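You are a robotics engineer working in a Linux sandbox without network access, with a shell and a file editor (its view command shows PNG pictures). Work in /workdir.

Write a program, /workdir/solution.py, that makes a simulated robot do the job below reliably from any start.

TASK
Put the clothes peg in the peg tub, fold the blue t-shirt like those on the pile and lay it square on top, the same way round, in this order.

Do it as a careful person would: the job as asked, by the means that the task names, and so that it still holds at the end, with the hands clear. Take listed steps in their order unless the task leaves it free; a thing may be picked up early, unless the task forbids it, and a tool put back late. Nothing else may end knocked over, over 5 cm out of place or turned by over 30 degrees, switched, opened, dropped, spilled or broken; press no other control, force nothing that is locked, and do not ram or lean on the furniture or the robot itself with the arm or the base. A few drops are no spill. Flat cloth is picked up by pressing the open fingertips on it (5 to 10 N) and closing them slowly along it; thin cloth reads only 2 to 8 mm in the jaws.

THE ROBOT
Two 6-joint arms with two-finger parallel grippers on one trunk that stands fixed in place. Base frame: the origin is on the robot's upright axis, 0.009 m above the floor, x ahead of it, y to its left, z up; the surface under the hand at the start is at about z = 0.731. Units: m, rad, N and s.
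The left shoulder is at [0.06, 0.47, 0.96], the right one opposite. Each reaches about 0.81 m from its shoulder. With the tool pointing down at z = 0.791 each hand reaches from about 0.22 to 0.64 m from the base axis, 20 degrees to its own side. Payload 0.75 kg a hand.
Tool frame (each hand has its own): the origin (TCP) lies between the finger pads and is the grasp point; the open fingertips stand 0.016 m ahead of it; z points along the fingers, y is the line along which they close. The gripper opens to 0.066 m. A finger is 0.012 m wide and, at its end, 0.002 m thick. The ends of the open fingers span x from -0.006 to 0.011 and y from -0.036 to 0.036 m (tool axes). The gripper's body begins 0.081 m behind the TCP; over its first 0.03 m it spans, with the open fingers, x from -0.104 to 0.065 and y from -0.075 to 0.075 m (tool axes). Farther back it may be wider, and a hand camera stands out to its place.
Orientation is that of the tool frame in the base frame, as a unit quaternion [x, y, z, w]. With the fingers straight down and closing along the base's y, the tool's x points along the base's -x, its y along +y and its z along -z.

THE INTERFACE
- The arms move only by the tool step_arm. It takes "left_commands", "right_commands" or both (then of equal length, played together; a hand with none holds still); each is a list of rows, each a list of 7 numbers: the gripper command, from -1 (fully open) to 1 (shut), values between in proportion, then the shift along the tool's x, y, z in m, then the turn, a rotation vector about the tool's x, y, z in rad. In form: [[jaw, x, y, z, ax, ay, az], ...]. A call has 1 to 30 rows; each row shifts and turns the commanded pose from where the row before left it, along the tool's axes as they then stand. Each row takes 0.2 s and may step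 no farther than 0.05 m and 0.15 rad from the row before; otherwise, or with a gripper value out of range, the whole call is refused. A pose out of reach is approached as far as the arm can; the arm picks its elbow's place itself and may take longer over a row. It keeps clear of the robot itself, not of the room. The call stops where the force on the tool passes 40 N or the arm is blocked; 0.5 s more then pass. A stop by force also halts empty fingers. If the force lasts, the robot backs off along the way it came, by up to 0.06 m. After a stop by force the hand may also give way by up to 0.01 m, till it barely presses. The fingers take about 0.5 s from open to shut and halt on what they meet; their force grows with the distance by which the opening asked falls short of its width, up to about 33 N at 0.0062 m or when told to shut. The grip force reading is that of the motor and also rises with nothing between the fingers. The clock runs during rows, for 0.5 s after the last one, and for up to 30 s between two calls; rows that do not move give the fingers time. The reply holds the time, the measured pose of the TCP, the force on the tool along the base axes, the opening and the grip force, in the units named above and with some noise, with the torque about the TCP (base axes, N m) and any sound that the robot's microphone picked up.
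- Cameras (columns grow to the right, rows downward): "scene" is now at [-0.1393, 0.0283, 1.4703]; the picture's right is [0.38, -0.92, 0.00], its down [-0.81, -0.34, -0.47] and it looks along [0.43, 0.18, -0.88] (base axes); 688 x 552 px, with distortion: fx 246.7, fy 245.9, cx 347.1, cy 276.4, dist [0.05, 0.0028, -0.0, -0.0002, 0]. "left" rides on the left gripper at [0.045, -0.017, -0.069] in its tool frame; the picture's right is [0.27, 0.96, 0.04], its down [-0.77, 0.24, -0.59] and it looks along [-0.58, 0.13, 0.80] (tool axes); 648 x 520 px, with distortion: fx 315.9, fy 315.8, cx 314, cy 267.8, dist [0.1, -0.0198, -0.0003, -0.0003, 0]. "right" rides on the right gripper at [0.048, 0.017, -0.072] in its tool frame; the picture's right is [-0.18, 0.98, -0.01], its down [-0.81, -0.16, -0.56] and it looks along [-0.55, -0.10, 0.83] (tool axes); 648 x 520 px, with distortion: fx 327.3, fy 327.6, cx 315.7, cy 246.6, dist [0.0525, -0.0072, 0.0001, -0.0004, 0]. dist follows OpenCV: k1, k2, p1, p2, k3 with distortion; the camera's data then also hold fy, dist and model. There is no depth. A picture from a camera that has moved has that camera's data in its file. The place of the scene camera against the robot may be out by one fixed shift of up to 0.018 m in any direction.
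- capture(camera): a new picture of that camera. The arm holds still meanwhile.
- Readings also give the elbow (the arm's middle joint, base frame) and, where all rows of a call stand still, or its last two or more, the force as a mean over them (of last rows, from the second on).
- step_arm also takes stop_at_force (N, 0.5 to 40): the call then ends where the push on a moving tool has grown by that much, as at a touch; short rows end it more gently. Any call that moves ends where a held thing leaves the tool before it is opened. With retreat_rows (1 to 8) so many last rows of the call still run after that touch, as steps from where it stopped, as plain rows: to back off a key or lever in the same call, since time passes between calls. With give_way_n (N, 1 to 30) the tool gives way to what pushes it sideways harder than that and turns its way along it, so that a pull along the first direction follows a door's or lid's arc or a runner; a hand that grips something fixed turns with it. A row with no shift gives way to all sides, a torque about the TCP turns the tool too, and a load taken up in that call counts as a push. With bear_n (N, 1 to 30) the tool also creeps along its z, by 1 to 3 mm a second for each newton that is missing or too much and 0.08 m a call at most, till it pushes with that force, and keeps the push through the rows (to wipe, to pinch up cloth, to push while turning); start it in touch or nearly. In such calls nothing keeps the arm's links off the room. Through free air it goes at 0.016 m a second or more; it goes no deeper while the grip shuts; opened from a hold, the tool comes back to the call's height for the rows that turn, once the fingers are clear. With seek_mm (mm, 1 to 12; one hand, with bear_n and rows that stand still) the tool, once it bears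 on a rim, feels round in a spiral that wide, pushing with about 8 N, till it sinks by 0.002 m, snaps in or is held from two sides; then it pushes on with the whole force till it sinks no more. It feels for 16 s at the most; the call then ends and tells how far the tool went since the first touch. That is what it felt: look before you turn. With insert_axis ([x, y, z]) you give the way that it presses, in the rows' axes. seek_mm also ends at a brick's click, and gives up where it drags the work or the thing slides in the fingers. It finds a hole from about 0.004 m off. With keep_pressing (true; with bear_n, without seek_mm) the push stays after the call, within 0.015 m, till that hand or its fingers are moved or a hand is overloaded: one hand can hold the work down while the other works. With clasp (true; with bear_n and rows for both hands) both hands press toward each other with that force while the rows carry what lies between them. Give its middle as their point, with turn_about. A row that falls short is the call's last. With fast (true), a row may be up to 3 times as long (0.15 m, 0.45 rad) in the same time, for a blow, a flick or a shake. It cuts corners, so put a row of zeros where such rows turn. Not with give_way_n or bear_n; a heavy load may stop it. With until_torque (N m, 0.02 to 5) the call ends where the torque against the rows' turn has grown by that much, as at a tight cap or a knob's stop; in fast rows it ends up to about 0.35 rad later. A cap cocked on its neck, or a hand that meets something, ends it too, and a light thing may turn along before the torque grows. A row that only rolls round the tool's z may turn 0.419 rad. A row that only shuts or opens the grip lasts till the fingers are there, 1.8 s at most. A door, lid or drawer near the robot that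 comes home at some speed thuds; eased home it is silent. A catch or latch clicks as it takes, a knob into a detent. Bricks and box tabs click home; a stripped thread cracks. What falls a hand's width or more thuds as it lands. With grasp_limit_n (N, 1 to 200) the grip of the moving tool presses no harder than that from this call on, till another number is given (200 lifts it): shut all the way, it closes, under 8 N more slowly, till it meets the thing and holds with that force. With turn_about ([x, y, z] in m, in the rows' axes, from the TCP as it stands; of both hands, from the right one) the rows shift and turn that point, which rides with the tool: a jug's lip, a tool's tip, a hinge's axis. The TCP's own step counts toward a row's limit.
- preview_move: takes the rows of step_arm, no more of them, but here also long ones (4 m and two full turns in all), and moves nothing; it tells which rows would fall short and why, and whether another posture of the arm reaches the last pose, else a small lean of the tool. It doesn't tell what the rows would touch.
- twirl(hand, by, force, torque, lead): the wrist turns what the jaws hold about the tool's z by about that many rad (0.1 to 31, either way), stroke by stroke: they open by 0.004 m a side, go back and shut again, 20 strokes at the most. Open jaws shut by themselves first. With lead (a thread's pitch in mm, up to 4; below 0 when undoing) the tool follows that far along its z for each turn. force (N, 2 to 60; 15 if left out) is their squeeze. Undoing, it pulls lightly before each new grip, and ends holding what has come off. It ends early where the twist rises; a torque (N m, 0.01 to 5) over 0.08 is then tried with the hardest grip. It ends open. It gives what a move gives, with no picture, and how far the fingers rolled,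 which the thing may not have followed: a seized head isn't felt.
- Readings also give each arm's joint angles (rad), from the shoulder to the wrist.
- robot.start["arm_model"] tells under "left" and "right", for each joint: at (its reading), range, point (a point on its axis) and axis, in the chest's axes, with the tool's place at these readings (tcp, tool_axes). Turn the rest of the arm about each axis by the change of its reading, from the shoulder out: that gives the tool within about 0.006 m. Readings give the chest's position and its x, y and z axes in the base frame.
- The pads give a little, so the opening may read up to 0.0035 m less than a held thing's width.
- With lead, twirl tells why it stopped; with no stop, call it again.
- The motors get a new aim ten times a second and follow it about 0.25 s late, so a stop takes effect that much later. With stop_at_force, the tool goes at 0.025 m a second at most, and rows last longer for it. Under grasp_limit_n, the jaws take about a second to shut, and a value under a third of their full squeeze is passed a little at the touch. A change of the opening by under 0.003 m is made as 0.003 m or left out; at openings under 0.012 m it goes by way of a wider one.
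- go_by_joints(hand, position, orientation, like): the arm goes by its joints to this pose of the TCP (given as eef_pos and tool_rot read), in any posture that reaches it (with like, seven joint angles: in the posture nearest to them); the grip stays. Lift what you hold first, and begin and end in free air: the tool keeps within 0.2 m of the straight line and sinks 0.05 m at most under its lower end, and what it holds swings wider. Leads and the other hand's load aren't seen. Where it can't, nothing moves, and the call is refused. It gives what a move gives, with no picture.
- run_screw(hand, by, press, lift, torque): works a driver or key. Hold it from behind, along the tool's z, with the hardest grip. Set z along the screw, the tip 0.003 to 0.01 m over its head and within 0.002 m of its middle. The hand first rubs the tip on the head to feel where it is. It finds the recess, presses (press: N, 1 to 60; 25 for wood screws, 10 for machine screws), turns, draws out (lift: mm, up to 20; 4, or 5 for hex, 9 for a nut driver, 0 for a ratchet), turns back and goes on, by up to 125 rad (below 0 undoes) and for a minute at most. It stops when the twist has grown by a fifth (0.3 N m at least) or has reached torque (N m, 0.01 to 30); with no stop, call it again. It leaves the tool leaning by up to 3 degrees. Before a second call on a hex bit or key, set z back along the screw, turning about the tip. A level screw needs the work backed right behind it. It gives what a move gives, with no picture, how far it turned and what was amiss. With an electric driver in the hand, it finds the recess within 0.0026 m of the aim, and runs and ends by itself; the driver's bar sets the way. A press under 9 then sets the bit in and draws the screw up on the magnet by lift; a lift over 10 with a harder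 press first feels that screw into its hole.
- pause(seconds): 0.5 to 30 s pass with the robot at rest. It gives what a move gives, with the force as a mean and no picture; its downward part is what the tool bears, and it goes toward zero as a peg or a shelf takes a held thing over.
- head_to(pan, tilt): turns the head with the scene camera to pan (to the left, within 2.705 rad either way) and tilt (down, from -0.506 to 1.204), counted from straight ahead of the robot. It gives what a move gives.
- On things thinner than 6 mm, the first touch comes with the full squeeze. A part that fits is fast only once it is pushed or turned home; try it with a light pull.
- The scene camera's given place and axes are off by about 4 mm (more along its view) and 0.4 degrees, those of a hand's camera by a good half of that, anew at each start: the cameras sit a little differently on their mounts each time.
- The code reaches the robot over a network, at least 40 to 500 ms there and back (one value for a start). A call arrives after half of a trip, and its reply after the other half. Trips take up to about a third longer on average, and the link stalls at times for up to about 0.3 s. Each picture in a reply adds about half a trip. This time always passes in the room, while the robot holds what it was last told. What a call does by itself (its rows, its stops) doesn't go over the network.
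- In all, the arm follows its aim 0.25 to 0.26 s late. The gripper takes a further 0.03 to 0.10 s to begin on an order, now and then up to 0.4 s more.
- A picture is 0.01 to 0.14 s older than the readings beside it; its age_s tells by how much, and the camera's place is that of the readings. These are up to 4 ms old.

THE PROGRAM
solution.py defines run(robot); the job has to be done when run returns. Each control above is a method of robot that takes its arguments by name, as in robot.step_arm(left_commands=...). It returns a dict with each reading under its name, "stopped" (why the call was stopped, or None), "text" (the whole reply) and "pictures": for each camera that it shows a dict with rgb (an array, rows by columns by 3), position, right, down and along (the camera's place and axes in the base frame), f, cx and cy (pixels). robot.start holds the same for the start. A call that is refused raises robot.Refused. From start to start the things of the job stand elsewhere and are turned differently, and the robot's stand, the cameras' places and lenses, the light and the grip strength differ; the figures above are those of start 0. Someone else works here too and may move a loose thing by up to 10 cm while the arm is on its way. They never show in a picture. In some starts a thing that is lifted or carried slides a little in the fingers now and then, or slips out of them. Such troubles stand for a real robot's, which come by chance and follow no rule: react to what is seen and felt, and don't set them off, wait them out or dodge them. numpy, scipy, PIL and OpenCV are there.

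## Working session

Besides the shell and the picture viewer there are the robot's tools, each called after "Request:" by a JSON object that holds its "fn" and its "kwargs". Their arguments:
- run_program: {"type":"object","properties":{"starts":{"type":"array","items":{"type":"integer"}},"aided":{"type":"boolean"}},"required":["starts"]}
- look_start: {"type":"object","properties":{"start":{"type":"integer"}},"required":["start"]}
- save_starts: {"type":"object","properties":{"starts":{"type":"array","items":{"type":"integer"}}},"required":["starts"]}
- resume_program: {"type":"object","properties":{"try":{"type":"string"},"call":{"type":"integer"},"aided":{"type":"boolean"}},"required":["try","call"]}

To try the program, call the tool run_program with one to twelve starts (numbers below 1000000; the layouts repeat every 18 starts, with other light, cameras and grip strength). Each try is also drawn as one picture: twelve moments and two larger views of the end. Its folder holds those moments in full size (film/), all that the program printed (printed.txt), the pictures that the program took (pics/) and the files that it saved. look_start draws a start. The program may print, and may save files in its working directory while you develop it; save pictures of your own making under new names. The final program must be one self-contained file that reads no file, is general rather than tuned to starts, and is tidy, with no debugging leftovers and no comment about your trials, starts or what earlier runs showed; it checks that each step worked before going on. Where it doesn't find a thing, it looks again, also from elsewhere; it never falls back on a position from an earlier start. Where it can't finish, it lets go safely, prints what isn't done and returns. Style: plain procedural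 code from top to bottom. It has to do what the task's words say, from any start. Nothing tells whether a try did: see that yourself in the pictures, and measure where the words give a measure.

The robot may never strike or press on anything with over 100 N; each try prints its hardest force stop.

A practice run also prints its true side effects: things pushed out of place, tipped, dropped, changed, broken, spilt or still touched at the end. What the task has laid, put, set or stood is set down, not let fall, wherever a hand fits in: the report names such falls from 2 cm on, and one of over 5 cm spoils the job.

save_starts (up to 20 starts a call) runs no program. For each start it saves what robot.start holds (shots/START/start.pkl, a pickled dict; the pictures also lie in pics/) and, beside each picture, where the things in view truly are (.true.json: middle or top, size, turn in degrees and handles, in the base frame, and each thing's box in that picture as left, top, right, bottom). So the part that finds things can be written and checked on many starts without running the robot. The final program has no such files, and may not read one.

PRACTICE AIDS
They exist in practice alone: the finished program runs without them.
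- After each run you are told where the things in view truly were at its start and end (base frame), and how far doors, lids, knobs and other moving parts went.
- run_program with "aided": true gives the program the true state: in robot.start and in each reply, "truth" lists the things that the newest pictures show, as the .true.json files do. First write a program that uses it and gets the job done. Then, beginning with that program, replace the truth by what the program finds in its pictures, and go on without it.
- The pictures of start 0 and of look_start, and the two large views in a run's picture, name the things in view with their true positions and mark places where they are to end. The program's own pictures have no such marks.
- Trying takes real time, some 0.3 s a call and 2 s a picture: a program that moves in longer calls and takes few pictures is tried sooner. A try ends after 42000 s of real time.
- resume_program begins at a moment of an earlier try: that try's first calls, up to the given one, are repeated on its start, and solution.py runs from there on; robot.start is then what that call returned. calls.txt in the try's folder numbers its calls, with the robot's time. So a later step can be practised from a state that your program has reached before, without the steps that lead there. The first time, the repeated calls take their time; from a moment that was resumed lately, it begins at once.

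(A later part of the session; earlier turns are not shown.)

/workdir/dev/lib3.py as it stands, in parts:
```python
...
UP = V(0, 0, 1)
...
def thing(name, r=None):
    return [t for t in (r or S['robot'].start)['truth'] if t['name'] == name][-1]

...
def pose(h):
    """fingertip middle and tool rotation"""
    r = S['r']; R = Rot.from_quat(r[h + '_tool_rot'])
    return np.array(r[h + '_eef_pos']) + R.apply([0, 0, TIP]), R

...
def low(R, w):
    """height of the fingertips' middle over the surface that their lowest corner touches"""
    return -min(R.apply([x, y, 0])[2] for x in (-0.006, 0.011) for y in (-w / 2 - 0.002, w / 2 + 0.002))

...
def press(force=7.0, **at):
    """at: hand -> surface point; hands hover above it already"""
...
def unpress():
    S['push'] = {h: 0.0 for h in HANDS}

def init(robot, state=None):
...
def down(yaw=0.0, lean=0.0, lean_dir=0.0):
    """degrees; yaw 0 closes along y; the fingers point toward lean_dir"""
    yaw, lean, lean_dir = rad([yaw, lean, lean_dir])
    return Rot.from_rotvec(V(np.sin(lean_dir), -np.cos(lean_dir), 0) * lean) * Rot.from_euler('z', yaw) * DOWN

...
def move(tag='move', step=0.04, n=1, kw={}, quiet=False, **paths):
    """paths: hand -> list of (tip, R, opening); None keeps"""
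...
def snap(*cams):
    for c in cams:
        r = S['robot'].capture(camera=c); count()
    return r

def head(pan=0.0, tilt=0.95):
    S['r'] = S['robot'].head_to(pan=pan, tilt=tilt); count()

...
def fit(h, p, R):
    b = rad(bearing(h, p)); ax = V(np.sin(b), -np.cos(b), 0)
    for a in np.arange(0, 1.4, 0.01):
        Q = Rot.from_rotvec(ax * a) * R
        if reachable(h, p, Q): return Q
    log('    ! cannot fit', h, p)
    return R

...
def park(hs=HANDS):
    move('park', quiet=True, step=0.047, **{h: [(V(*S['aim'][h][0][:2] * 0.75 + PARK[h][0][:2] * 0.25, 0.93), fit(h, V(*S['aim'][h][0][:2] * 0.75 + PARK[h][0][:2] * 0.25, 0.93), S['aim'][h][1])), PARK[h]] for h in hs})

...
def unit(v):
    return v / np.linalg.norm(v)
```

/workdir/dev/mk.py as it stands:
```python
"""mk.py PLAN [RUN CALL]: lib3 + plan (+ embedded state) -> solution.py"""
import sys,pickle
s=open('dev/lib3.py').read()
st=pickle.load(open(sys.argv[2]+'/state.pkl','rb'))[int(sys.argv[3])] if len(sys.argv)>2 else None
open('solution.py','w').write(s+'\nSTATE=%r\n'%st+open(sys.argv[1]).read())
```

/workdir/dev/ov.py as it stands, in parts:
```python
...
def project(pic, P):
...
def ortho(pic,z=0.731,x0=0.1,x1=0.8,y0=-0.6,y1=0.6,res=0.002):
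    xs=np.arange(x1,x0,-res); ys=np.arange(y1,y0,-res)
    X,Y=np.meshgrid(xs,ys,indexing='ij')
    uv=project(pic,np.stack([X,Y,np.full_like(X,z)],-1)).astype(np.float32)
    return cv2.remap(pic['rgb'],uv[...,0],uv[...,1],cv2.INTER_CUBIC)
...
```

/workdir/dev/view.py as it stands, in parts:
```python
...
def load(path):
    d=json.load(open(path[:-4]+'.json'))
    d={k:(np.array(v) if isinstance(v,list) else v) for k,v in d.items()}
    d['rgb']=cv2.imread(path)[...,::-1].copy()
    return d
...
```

Request:
{"fn": "save_starts", "kwargs": {"starts": [100,101,102,103,104,105,106,107,108,109,110,111,112,113,114,115,116,117,118,119]}}

```text
shots/100: start.pkl, pics/000_scene.true.json, pics/000_right.true.json, pics/000_left.true.json
shots/101: start.pkl, pics/000_scene.true.json, pics/000_right.true.json, pics/000_left.true.json
shots/102: start.pkl, pics/000_scene.true.json, pics/000_right.true.json, pics/000_left.true.json
shots/103: start.pkl, pics/000_scene.true.json, pics/000_right.true.json, pics/000_left.true.json
shots/104: start.pkl, pics/000_scene.true.json, pics/000_right.true.json, pics/000_left.true.json
shots/105: start.pkl, pics/000_scene.true.json, pics/000_right.true.json, pics/000_left.true.json
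shots/106: start.pkl, pics/000_scene.true.json, pics/000_right.true.json, pics/000_left.true.json
shots/107: start.pkl, pics/000_scene.true.json, pics/000_right.true.json, pics/000_left.true.json
shots/108: start.pkl, pics/000_scene.true.json, pics/000_right.true.json, pics/000_left.true.json
shots/109: start.pkl, pics/000_scene.true.json, pics/000_right.true.json, pics/000_left.true.json
shots/110: start.pkl, pics/000_scene.true.json, pics/000_right.true.json, pics/000_left.true.json
shots/111: start.pkl, pics/000_scene.true.json, pics/000_right.true.json, pics/000_left.true.json
shots/112: start.pkl, pics/000_scene.true.json, pics/000_right.true.json, pics/000_left.true.json
shots/113: start.pkl, pics/000_scene.true.json, pics/000_right.true.json, pics/000_left.true.json
shots/114: start.pkl, pics/000_scene.true.json, pics/000_right.true.json, pics/000_left.true.json
shots/115: start.pkl, pics/000_scene.true.json, pics/000_right.true.json, pics/000_left.true.json
shots/116: start.pkl, pics/000_scene.true.json, pics/000_right.true.json, pics/000_left.true.json
shots/117: start.pkl, pics/000_scene.true.json, pics/000_right.true.json, pics/000_left.true.json
shots/118: start.pkl, pics/000_scene.true.json, pics/000_right.true.json, pics/000_left.true.json
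shots/119: start.pkl, pics/000_scene.true.json, pics/000_right.true.json, pics/000_left.true.json
```

Request:
{"fn": "save_starts", "kwargs": {"starts": [120,121,122,123,124,125,126,127,128,129,130,131,132,133,134,135,136,137,138,139]}}

```text
shots/120: start.pkl, pics/000_scene.true.json, pics/000_right.true.json, pics/000_left.true.json
shots/121: start.pkl, pics/000_scene.true.json, pics/000_right.true.json, pics/000_left.true.json
shots/122: start.pkl, pics/000_scene.true.json, pics/000_right.true.json, pics/000_left.true.json
shots/123: start.pkl, pics/000_scene.true.json, pics/000_right.true.json, pics/000_left.true.json
shots/124: start.pkl, pics/000_scene.true.json, pics/000_right.true.json, pics/000_left.true.json
shots/125: start.pkl, pics/000_scene.true.json, pics/000_right.true.json, pics/000_left.true.json
shots/126: start.pkl, pics/000_scene.true.json, pics/000_right.true.json, pics/000_left.true.json
shots/127: start.pkl, pics/000_scene.true.json, pics/000_right.true.json, pics/000_left.true.json
shots/128: start.pkl, pics/000_scene.true.json, pics/000_right.true.json, pics/000_left.true.json
shots/129: start.pkl, pics/000_scene.true.json, pics/000_right.true.json, pics/000_left.true.json
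shots/130: start.pkl, pics/000_scene.true.json, pics/000_right.true.json, pics/000_left.true.json
shots/131: start.pkl, pics/000_scene.true.json, pics/000_right.true.json, pics/000_left.true.json
shots/132: start.pkl, pics/000_scene.true.json, pics/000_right.true.json, pics/000_left.true.json
shots/133: start.pkl, pics/000_scene.true.json, pics/000_right.true.json, pics/000_left.true.json
shots/134: start.pkl, pics/000_scene.true.json, pics/000_right.true.json, pics/000_left.true.json
shots/135: start.pkl, pics/000_scene.true.json, pics/000_right.true.json, pics/000_left.true.json
shots/136: start.pkl, pics/000_scene.true.json, pics/000_right.true.json, pics/000_left.true.json
shots/137: start.pkl, pics/000_scene.true.json, pics/000_right.true.json, pics/000_left.true.json
shots/138: start.pkl, pics/000_scene.true.json, pics/000_right.true.json, pics/000_left.true.json
shots/139: start.pkl, pics/000_scene.true.json, pics/000_right.true.json, pics/000_left.true.json
```

Request:
{"fn": "save_starts", "kwargs": {"starts": [140,141,142,143,144,145,146,147,148,149,150,151,152,153,154,155,156,157,158,159]}}

```text
shots/140: start.pkl, pics/000_scene.true.json, pics/000_right.true.json, pics/000_left.true.json
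shots/141: start.pkl, pics/000_scene.true.json, pics/000_right.true.json, pics/000_left.true.json
shots/142: start.pkl, pics/000_scene.true.json, pics/000_right.true.json, pics/000_left.true.json
shots/143: start.pkl, pics/000_scene.true.json, pics/000_right.true.json, pics/000_left.true.json
shots/144: start.pkl, pics/000_scene.true.json, pics/000_right.true.json, pics/000_left.true.json
shots/145: start.pkl, pics/000_scene.true.json, pics/000_right.true.json, pics/000_left.true.json
shots/146: start.pkl, pics/000_scene.true.json, pics/000_right.true.json, pics/000_left.true.json
shots/147: start.pkl, pics/000_scene.true.json, pics/000_right.true.json, pics/000_left.true.json
shots/148: start.pkl, pics/000_scene.true.json, pics/000_right.true.json, pics/000_left.true.json
shots/149: start.pkl, pics/000_scene.true.json, pics/000_right.true.json, pics/000_left.true.json
shots/150: start.pkl, pics/000_scene.true.json, pics/000_right.true.json, pics/000_left.true.json
shots/151: start.pkl, pics/000_scene.true.json, pics/000_right.true.json, pics/000_left.true.json
shots/152: start.pkl, pics/000_scene.true.json, pics/000_right.true.json, pics/000_left.true.json
shots/153: start.pkl, pics/000_scene.true.json, pics/000_right.true.json, pics/000_left.true.json
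shots/154: start.pkl, pics/000_scene.true.json, pics/000_right.true.json, pics/000_left.true.json
shots/155: start.pkl, pics/000_scene.true.json, pics/000_right.true.json, pics/000_left.true.json
shots/156: start.pkl, pics/000_scene.true.json, pics/000_right.true.json, pics/000_left.true.json
shots/157: start.pkl, pics/000_scene.true.json, pics/000_right.true.json, pics/000_left.true.json
shots/158: start.pkl, pics/000_scene.true.json, pics/000_right.true.json, pics/000_left.true.json
shots/159: start.pkl, pics/000_scene.true.json, pics/000_right.true.json, pics/000_left.true.json
```

```bash
cd /workdir && cat > dev/planC.py <<'EOF'

def run(robot):
    init(robot); head(); park(); r=snap('scene')
    t = thing('blue t-shirt',r); zt = thing('clothes peg',r)['foot_top_z'][0]
    n=np.array(t['neck']); c=np.array(t['centre']); p=n+unit(c-n)*.16; p[2]=zt
    out=[]
    for h,s in (('right',1),('left',-1)):
        for i,(yaw,lean,ld) in enumerate([(60,12,60),(90,30,90),(0,15,60),(55,45,55),(180,30,45)]):
            R=fit(h,p,down(s*yaw,lean,s*ld))
            move('o',quiet=True,**{h:[(p+UP*.08,fit(h,p+UP*.08,R),.066),(p+UP*.035,fit(h,p+UP*.035,R))]})
            press(5,**{h:p}); z=pose(h)[0][2]-low(pose(h)[1],.066)-zt
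            unpress(); move('u',quiet=True,**{h:[(p+UP*.02,)]})
            q=snap(h)['pictures'][h]
            out.append((h,i,z,pose(h)[0],pose(h)[1].as_quat(),q))
        park([h])
    pickle.dump((zt,t,r['pictures']['scene'],out),open('cal.pkl','wb'))
EOF
python3 dev/mk.py dev/planC.py; python3 - <<'EOF'
import pickle,json,numpy as np,cv2,sys,glob
sys.path.insert(0,'dev')
from ov import *
rows=[]
for s in list(range(20))+list(range(100,160)):
    p=pickle.load(open(f'shots/{s}/start.pkl','rb'))['pictures']['scene']; t=json.load(open(f'shots/{s}/pics/000_scene.true.json'))['things']
    g=lambda n:([x for x in t if x['name']==n and 'centre' in x] or [None])[-1]
    def col(P,r=2):
        u,v=project(p,np.array([P]))[0].round().astype(int); return np.median(p['rgb'][v-r:v+r+1,u-r:u+r+1].reshape(-1,3),0)
    sh=g('blue t-shirt'); pl=g('folded yellow t-shirt')
    if not pl: continue
    rows.append(np.r_[col(np.array(sh['centre'])+[.05,.06,0]),col(pl['centre']),col([.28,-.2+sh['centre'][1]-.06,.735])])
r=np.array(rows).reshape(-1,3,3)
for i,n in enumerate(['shirt','pile','table']):
    c=r[:,i]; f=lambda x:np.percentile(x,[0,10,50,90,100]).round(2)
    print(n,'b-r',f((c[:,2]-c[:,0])/(c[:,2]+c[:,0])),'g-b',f((c[:,1]-c[:,2])/(c[:,2]+c[:,1])),'r-g',f((c[:,0]-c[:,1])/(c[:,0]+c[:,1])),'max',f(c.max(1)))
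gb=lambda c:(c[:,1]-c[:,2])/(c[:,2]+c[:,1]); rb=lambda c:(c[:,0]-c[:,2])/(c[:,2]+c[:,0])
print(np.sort(gb(r[:,1])-gb(r[:,2]))[:8].round(2),np.sort(rb(r[:,1])-rb(r[:,2]))[:8].round(2))
EOF
```

```text
shirt b-r [0.21 0.25 0.33 0.39 0.47] g-b [-0.21 -0.16 -0.11 -0.08 -0.04] r-g [-0.3  -0.27 -0.23 -0.16 -0.12] max [ 72.  106.9 134.  161.3 196. ]
pile b-r [-0.76 -0.65 -0.53 -0.43 -0.4 ] g-b [0.29 0.36 0.47 0.6  0.71] r-g [-0.01  0.05  0.09  0.13  0.2 ] max [116.  156.8 187.5 225.5 255. ]
table b-r [-0.48 -0.36 -0.3  -0.21 -0.08] g-b [0.05 0.1  0.18 0.29 0.33] r-g [-0.01  0.05  0.1   0.16  0.21] max [123.  148.8 176.5 223.2 255. ]
[0.1  0.11 0.11 0.11 0.13 0.14 0.15 0.15] [0.05 0.11 0.11 0.11 0.12 0.12 0.13 0.13]
```

Request:
{"fn": "run_program", "kwargs": {"starts": [111,113,119,121,122,110], "aided": true}}

```text
start 111: the program ran to its end; ended at 95 s after 53 calls; force stops 0; side effects: none; picture: runs/019_start111/film.png
truly, at the start (base frame, m): clothes peg middle [0.485, -0.141, 0.743], turned -14.0 degrees; peg tub top [0.563, 0.371, 0.739], turned -56.0 degrees; blue t-shirt middle [0.428, 0.076, 0.739], its own corners (two of the hem, then the upper outer ends) [[0.664, -0.081, 0.737], [0.643, 0.25, 0.737], [0.29, 0.312, 0.737], [0.368, -0.065, 0.763]], the middle of its top edge [0.224, 0.053, 0.737], 94% lying open; vinegar bottle middle [0.426, 0.437, 0.786], turned -137.0 degrees; oil bottle middle [0.339, 0.437, 0.786], turned -117.0 degrees; peg tub middle [0.563, 0.371, 0.755], turned -56.0 degrees; shaker cap middle [0.233, 0.454, 0.744], turned -75.0 degrees; folded yellow t-shirt middle [0.405, -0.332, 0.766], turned -72.0 degrees; folded white t-shirt middle [0.403, -0.323, 0.745], turned -75.0 degrees; shaker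 cap middle [0.237, 0.525, 0.744], turned -95.0 degrees; red cap middle [0.471, 0.603, 0.745], turned -105.0 degrees; cruet stand middle [0.351, 0.622, 0.803], turned -66.0 degrees
truly, at the end (base frame, m): clothes peg middle [0.485, -0.141, 0.743], turned -14.0 degrees; blue t-shirt middle [0.429, 0.077, 0.738], its own corners (two of the hem, then the upper outer ends) [[0.663, -0.081, 0.737], [0.643, 0.25, 0.737], [0.292, 0.31, 0.737], [0.368, -0.056, 0.762]], the middle of its top edge [0.227, 0.057, 0.737], 92% lying open; oil bottle middle [0.339, 0.437, 0.786], turned -117.0 degrees; vinegar bottle middle [0.426, 0.437, 0.786], turned -137.0 degrees; folded yellow t-shirt middle [0.405, -0.332, 0.766], turned -72.0 degrees; folded white t-shirt middle [0.403, -0.323, 0.745], turned -75.0 degrees; peg tub middle [0.563, 0.371, 0.755], turned -56.0 degrees; shaker cap middle [0.233, 0.454, 0.744], turned -75.0 degrees; shaker cap middle [0.237, 0.525, 0.744], turned -95.0 degrees; red cap middle [0.471, 0.603, 0.745], turned -105.0 degrees; cruet stand middle [0.351, 0.622, 0.803], turned -66.0 degrees; pepper shaker middle [0.238, 0.615, 0.761], turned -68.0 degrees

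start 113: the program ran to its end; ended at 83 s after 47 calls; force stops 0; side effects: none; picture: runs/019_start113/film.png
truly, at the start (base frame, m): clothes peg middle [0.441, -0.19, 0.742], turned -42.0 degrees; peg tub top [0.654, 0.258, 0.737], turned -93.0 degrees; blue t-shirt middle [0.434, 0.04, 0.737], its own corners (two of the hem, then the upper outer ends) [[0.646, -0.152, 0.735], [0.675, 0.18, 0.736], [0.337, 0.294, 0.736], [0.27, -0.148, 0.735]], the middle of its top edge [0.285, 0.085, 0.745], 95% lying open; folded yellow t-shirt middle [0.377, -0.36, 0.765], turned -98.0 degrees; oil bottle middle [0.375, 0.422, 0.786], turned -102.0 degrees; folded white t-shirt middle [0.375, -0.36, 0.744], turned -101.0 degrees; vinegar bottle middle [0.472, 0.387, 0.786], turned -61.0 degrees; shaker cap middle [0.262, 0.411, 0.743], turned -105.0 degrees; peg tub middle [0.654, 0.258, 0.752], turned -93.0 degrees; shaker cap middle [0.267, 0.51, 0.743], turned -81.0 degrees
truly, at the end (base frame, m): clothes peg middle [0.441, -0.19, 0.742], turned -42.0 degrees; peg tub top [0.654, 0.258, 0.737], turned -93.0 degrees; blue t-shirt middle [0.437, 0.042, 0.737], its own corners (two of the hem, then the upper outer ends) [[0.647, -0.151, 0.735], [0.677, 0.181, 0.737], [0.341, 0.293, 0.737], [0.271, -0.145, 0.736]], the middle of its top edge [0.288, 0.088, 0.746], 94% lying open; oil bottle middle [0.375, 0.422, 0.786], turned -102.0 degrees; shaker cap middle [0.267, 0.51, 0.743], turned -81.0 degrees; pepper shaker middle [0.297, 0.613, 0.76], turned -96.0 degrees; vinegar bottle middle [0.472, 0.387, 0.786], turned -61.0 degrees; cruet stand middle [0.424, 0.603, 0.804], turned -110.0 degrees; folded yellow t-shirt middle [0.377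, -0.36, 0.765], turned -98.0 degrees; shaker cap middle [0.262, 0.411, 0.743], turned -105.0 degrees; folded white t-shirt middle [0.375, -0.36, 0.744], turned -101.0 degrees; salt shaker middle [0.277, 0.674, 0.76], turned -108.0 degrees; green cap middle [0.529, 0.596, 0.744], turned -64.0 degrees; red cap middle [0.557, 0.5, 0.744], turned -35.0 degrees

start 119: the program ran to its end; ended at 76 s after 59 calls; force stops 0; side effects: none; picture: runs/019_start119/film.png
truly, at the start (base frame, m): clothes peg middle [0.557, -0.247, 0.756], turned -19.0 degrees; peg tub top [0.514, 0.291, 0.752], turned -111.0 degrees; blue t-shirt middle [0.417, -0.033, 0.751], its own corners (two of the hem, then the upper outer ends) [[0.638, -0.214, 0.75], [0.568, -0.014, 0.775], [0.324, 0.23, 0.751], [0.287, -0.273, 0.75]], the middle of its top edge [0.218, -0.015, 0.75], 99% lying open; oil bottle middle [0.366, 0.344, 0.804], turned -129.0 degrees; vinegar bottle middle [0.442, 0.38, 0.804], turned -94.0 degrees; peg tub middle [0.514, 0.291, 0.769], turned -111.0 degrees; shaker cap middle [0.251, 0.384, 0.758], turned -48.0 degrees; red cap middle [0.514, 0.405, 0.759], turned -51.0 degrees; shaker cap middle [0.292, 0.463, 0.758], turned -94.0 degrees; folded yellow t-shirt middle [0.383, -0.418, 0.779], turned -74.0 degrees; folded white t-shirt middle [0.381, -0.414, 0.758], turned -76.0 degrees; pepper shaker middle [0.263, 0.515, 0.776], turned -88.0 degrees; cruet stand middle [0.436, 0.523, 0.823], turned -106.0 degrees
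truly, at the end (base frame, m): clothes peg middle [0.557, -0.247, 0.756], turned -19.0 degrees; peg tub top [0.514, 0.291, 0.752], turned -111.0 degrees; blue t-shirt middle [0.42, -0.032, 0.751], its own corners (two of the hem, then the upper outer ends) [[0.637, -0.213, 0.75], [0.569, -0.012, 0.776], [0.328, 0.226, 0.751], [0.289, -0.267, 0.75]], the middle of its top edge [0.224, -0.011, 0.75], 97% lying open; salt shaker middle [0.296, 0.565, 0.776], turned -100.0 degrees; pepper shaker middle [0.263, 0.515, 0.776], turned -88.0 degrees; cruet stand middle [0.436, 0.523, 0.823], turned -106.0 degrees; shaker cap middle [0.292, 0.463, 0.758], turned -94.0 degrees; vinegar bottle middle [0.442, 0.38, 0.804], turned -94.0 degrees; oil bottle middle [0.366, 0.344, 0.804], turned -129.0 degrees; folded yellow t-shirt middle [0.383, -0.418, 0.779], turned -74.0 degrees; folded white t-shirt middle [0.381, -0.414, 0.758], turned -76.0 degrees; shaker cap middle [0.251, 0.384, 0.758], turned -48.0 degrees; red cap middle [0.514, 0.405, 0.759], turned -51.0 degrees; green cap middle [0.571, 0.53, 0.759], turned -92.0 degrees; peg tub middle [0.514, 0.291, 0.769], turned -111.0 degrees; napkin middle [0.455, 0.829, 0.751], its own corners [[0.294, 1.021, 0.751], [0.267, 0.679, 0.751], [0.607, 0.645, 0.753], [0.635, 0.987, 0.751]], 100% lying open

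start 121: the program ran to its end; ended at 81 s after 59 calls; force stops 0; side effects: none; picture: runs/019_start121/film.png
truly, at the start (base frame, m): clothes peg middle [0.55, -0.178, 0.745], turned 5.0 degrees; peg tub top [0.456, 0.372, 0.741], turned -84.0 degrees; blue t-shirt middle [0.416, 0.059, 0.74], its own corners (two of the hem, then the upper outer ends) [[0.646, -0.106, 0.739], [0.584, 0.095, 0.75], [0.311, 0.314, 0.738], [0.298, -0.189, 0.74]], the middle of its top edge [0.214, 0.065, 0.739], 100% lying open; peg tub middle [0.456, 0.372, 0.758], turned -84.0 degrees; oil bottle middle [0.356, 0.449, 0.787], turned -129.0 degrees; shaker cap middle [0.241, 0.462, 0.746], turned -35.0 degrees; vinegar bottle middle [0.455, 0.49, 0.787], turned -81.0 degrees; folded yellow t-shirt middle [0.339, -0.333, 0.768], turned -94.0 degrees; folded white t-shirt middle [0.338, -0.333, 0.747], turned -97.0 degrees; shaker cap middle [0.239, 0.55, 0.746], turned -109.0 degrees
truly, at the end (base frame, m): clothes peg middle [0.55, -0.178, 0.745], turned 5.0 degrees; peg tub top [0.456, 0.372, 0.741], turned -84.0 degrees; blue t-shirt middle [0.418, 0.061, 0.74], its own corners (two of the hem, then the upper outer ends) [[0.643, -0.107, 0.739], [0.584, 0.095, 0.75], [0.311, 0.314, 0.738], [0.306, -0.181, 0.739]], the middle of its top edge [0.218, 0.064, 0.739], 98% lying open; oil bottle middle [0.356, 0.449, 0.787], turned -129.0 degrees; vinegar bottle middle [0.455, 0.49, 0.787], turned -81.0 degrees; cruet stand middle [0.372, 0.607, 0.803], turned -91.0 degrees; shaker cap middle [0.241, 0.462, 0.746], turned -35.0 degrees; shaker cap middle [0.239, 0.55, 0.746], turned -109.0 degrees; folded yellow t-shirt middle [0.339, -0.333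, 0.768], turned -94.0 degrees; pepper shaker middle [0.241, 0.619, 0.762], turned -74.0 degrees; peg tub middle [0.456, 0.372, 0.758], turned -84.0 degrees; salt shaker middle [0.275, 0.669, 0.762], turned -71.0 degrees; red cap middle [0.516, 0.581, 0.747], turned -50.0 degrees; folded white t-shirt middle [0.338, -0.333, 0.747], turned -97.0 degrees; green cap middle [0.462, 0.701, 0.747], turned -144.0 degrees; cruet leaflet middle [0.732, 0.698, 0.873], turned -91.0 degrees

start 122: the program ran to its end; ended at 90 s after 61 calls; force stops 0; side effects: none; picture: runs/019_start122/film.png
truly, at the start (base frame, m): clothes peg middle [0.481, -0.272, 0.752], turned -9.0 degrees; peg tub top [0.555, 0.27, 0.747], turned -105.0 degrees; blue t-shirt middle [0.423, -0.048, 0.747], its own corners (two of the hem, then the upper outer ends) [[0.635, -0.234, 0.745], [0.67, 0.098, 0.745], [0.299, 0.167, 0.745], [0.28, -0.279, 0.746]], the middle of its top edge [0.228, -0.018, 0.745], 98% lying open; oil bottle middle [0.366, 0.331, 0.798], turned -41.0 degrees; shaker cap middle [0.289, 0.361, 0.753], turned -102.0 degrees; peg tub middle [0.555, 0.27, 0.763], turned -105.0 degrees; folded yellow t-shirt middle [0.315, -0.41, 0.775], turned -106.0 degrees; vinegar bottle middle [0.528, 0.374, 0.798], turned -111.0 degrees; folded white t-shirt middle [0.313, -0.411, 0.753], turned -108.0 degrees; shaker cap middle [0.314, 0.466, 0.753], turned -110.0 degrees; red cap middle [0.576, 0.422, 0.754], turned -44.0 degrees; pepper shaker middle [0.299, 0.522, 0.771], turned -139.0 degrees
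truly, at the end (base frame, m): clothes peg middle [0.481, -0.272, 0.752], turned -9.0 degrees; peg tub top [0.555, 0.27, 0.747], turned -105.0 degrees; blue t-shirt middle [0.425, -0.049, 0.747], its own corners (two of the hem, then the upper outer ends) [[0.635, -0.233, 0.745], [0.669, 0.098, 0.746], [0.299, 0.167, 0.745], [0.283, -0.278, 0.746]], the middle of its top edge [0.23, -0.019, 0.745], 97% lying open; folded yellow t-shirt middle [0.315, -0.41, 0.775], turned -106.0 degrees; pepper shaker middle [0.299, 0.522, 0.771], turned -139.0 degrees; folded white t-shirt middle [0.313, -0.411, 0.753], turned -108.0 degrees; shaker cap middle [0.314, 0.466, 0.753], turned -110.0 degrees; cruet stand middle [0.435, 0.504, 0.816], turned -96.0 degrees; salt shaker middle [0.328, 0.596, 0.771], turned -103.0 degrees; oil bottle middle [0.366, 0.331, 0.798], turned -41.0 degrees; shaker cap middle [0.289, 0.361, 0.753], turned -102.0 degrees; vinegar bottle middle [0.528, 0.374, 0.798], turned -111.0 degrees; red cap middle [0.576, 0.422, 0.754], turned -44.0 degrees; green cap middle [0.598, 0.514, 0.754], turned -111.0 degrees; peg tub middle [0.555, 0.27, 0.763], turned -105.0 degrees; napkin middle [0.489, 0.815, 0.746], its own corners [[0.336, 1.012, 0.747], [0.296, 0.671, 0.746], [0.634, 0.625, 0.748], [0.674, 0.966, 0.746]], 100% lying open

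start 110: the program ran to its end; ended at 76 s after 56 calls; force stops 0; side effects: none; picture: runs/019_start110/film.png
truly, at the start (base frame, m): clothes peg middle [0.546, -0.133, 0.743], turned 3.0 degrees; peg tub top [0.541, 0.366, 0.739], turned -102.0 degrees; blue t-shirt middle [0.438, 0.065, 0.737], its own corners (two of the hem, then the upper outer ends) [[0.673, -0.096, 0.737], [0.666, 0.236, 0.737], [0.318, 0.315, 0.738], [0.328, -0.189, 0.738]], the middle of its top edge [0.235, 0.061, 0.737], 100% lying open; oil bottle middle [0.385, 0.476, 0.79], turned -104.0 degrees; peg tub middle [0.541, 0.366, 0.754], turned -102.0 degrees; vinegar bottle middle [0.465, 0.481, 0.79], turned -73.0 degrees; shaker cap middle [0.246, 0.43, 0.745], turned -131.0 degrees; folded yellow t-shirt middle [0.37, -0.349, 0.766], turned -97.0 degrees; folded white t-shirt middle [0.368, -0.352, 0.745], turned -100.0 degrees; red cap middle [0.538, 0.557, 0.746], turned -97.0 degrees; shaker cap middle [0.225, 0.555, 0.745], turned -72.0 degrees; cruet stand middle [0.378, 0.609, 0.809], turned -89.0 degrees; pepper shaker middle [0.256, 0.617, 0.763], turned -100.0 degrees; green cap middle [0.527, 0.627, 0.746], turned -91.0 degrees
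truly, at the end (base frame, m): clothes peg middle [0.546, -0.133, 0.743], turned 3.0 degrees; peg tub top [0.541, 0.366, 0.739], turned -102.0 degrees; blue t-shirt middle [0.439, 0.067, 0.737], its own corners (two of the hem, then the upper outer ends) [[0.671, -0.096, 0.737], [0.667, 0.236, 0.737], [0.318, 0.314, 0.738], [0.328, -0.182, 0.737]], the middle of its top edge [0.239, 0.064, 0.737], 100% lying open; folded yellow t-shirt middle [0.37, -0.349, 0.766], turned -97.0 degrees; oil bottle middle [0.385, 0.476, 0.79], turned -104.0 degrees; peg tub middle [0.541, 0.366, 0.754], turned -102.0 degrees; folded white t-shirt middle [0.368, -0.352, 0.745], turned -100.0 degrees; shaker cap middle [0.246, 0.43, 0.745], turned -131.0 degrees; vinegar bottle middle [0.465, 0.481, 0.79], turned -73.0 degrees; shaker cap middle [0.225, 0.555, 0.745], turned -72.0 degrees; red cap middle [0.538, 0.557, 0.746], turned -97.0 degrees; cruet stand middle [0.378, 0.609, 0.809], turned -89.0 degrees; pepper shaker middle [0.256, 0.617, 0.763], turned -100.0 degrees
```

```bash
cd /workdir; cat > /tmp/cal.py <<'EOF'
import pickle,glob,numpy as np,cv2,sys
sys.path.insert(0,'dev')
from ov import *
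from scipy import ndimage as nd, optimize as op
def disc(pic,z,c,res=.001,half=.08):
    im=ortho(pic,z,c[0]-half,c[0]+half,c[1]-half,c[1]+half,res).astype(float)+1
    t=(im[...,2]-im[...,0])/(im[...,2]+im[...,0]); rg=(im[...,0]-im[...,1])/(im[...,0]+im[...,1])
    o=(t<-.25)&(rg>.12)&(im[...,0]>60); b=t>.15
    e=o&~nd.binary_erosion(o)&nd.binary_dilation(b,iterations=3 if pic['position'][2]<1.2 else 12)
    i,j=np.nonzero(e); P=np.c_[c[0]+half-i*res,c[1]+half-j*res]
    r=op.least_squares(lambda q:np.hypot(*(P-q[:2]).T)-q[2],np.r_[P.mean(0),.04],loss='soft_l1',f_scale=.001).x
    im=(im-1).astype(np.uint8); im[e]=255
    return r,im
G=[]
for f in sorted(glob.glob('runs/019_*/cal.pkl')):
    zt,t,sc,out=pickle.load(open(f,'rb'))
    c,im=disc(sc,zt+.004,out[0][3]); ims=[im]
    o=np.array(t['own_corners']); hem=(o[0]+o[1])[:2]/2; u=np.array(t['neck'][:2])-hem; u/=np.linalg.norm(u)
    print(f[5:17],'scene: along,across,r',np.round([(c[:2]-hem)@u*1e3,np.cross(u,c[:2]-hem)*1e3,c[2]*1e3]))
    s=''
    for h,i,z,p,q,pic in out:
        r,im=disc(pic,zt+.004+z,c); ims.append(im)
        s+=' %s(%3.0f%4.0f%4.0f r%2.0f)'%(h[0],*((r[:2]-c[:2])*1e3),z*1e3,r[2]*1e3)+('\n' if i==4 else '')
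    print(s,end=''); G.append(np.hstack([x[:160,:160] for x in ims]))
cv2.imwrite('dev/t.png',np.vstack(G[:3])[...,::-1])
EOF
python3 /tmp/cal.py 2>/dev/null
```

```text
019_start110 scene: along,across,r [280.   6.  41.]
 r(  7   9   2 r44) r( 12  13   2 r45) r(  9  11   1 r43) r( 14  10   2 r43) r( 11  11  -1 r43)
 l( 13  14   1 r42) l( 16   9   3 r43) l( 11  13   1 r42) l(-16  38  22 r24) l( 22   6   3 r43)
019_start111 scene: along,across,r [275.   4.  41.]
 r(  6  14   0 r40) r(  7  16   0 r42) r( 11  14   0 r41) r( 12  22   1 r44) r(  5  10  -0 r39)
 l( 10   7  -1 r38) l(  4   0  -2 r39) l( 10  11  -1 r37) l( 16  -1  -3 r40) l(  6  -1   1 r39)
019_start113 scene: along,across,r [269.  21.  41.]
 r(  2  -2   2 r44) r( -6   5   2 r49) r(  7  -5   2 r42) r(-17  16  -0 r65) r(  2  -3  -2 r43)
 l(  4  -0   0 r39) l( -1  -0  -4 r35) l(  4  -1  -1 r41) l(  0 -11   1 r35) l(  0  -5  -1 r39)
019_start119 scene: along,across,r [239. -29.  39.]
 r( -2   3   1 r43) r(  0   1   1 r43) r(  5   5   1 r43) r( 12  11   1 r46) r( -1 -10  -1 r41)
 l(  2  -0   0 r41) l( -1  -1  -3 r41) l(  2  -3  -1 r42) l( -5 -11  -1 r41) l(  3  -9   0 r41)
019_start121 scene: along,across,r [254. -30.  40.]
 r(  7   3   1 r43) r(  1   5  -2 r44) r( 11   5  -1 r43) r(-16   8  -2 r37) r(  1   8   1 r41)
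 l( 12  11  -3 r40) l(  4  -8  -1 r42) l( 11   8  -1 r39) l(  9   2 -10 r40) l( 12  10  -6 r38)
019_start122 scene: along,across,r [276.   7.  39.]
 r(  9   2  -0 r42) r( -3  11  -3 r44) r( 12   0  -0 r42) r(  5  13  -5 r44) r( 13  14   4 r43)
 l(  8   1   2 r41) l(  4   1  -1 r40) l( 10   1   0 r43) l( -1  -5   0 r41) l(  4 -12  -3 r43)
```

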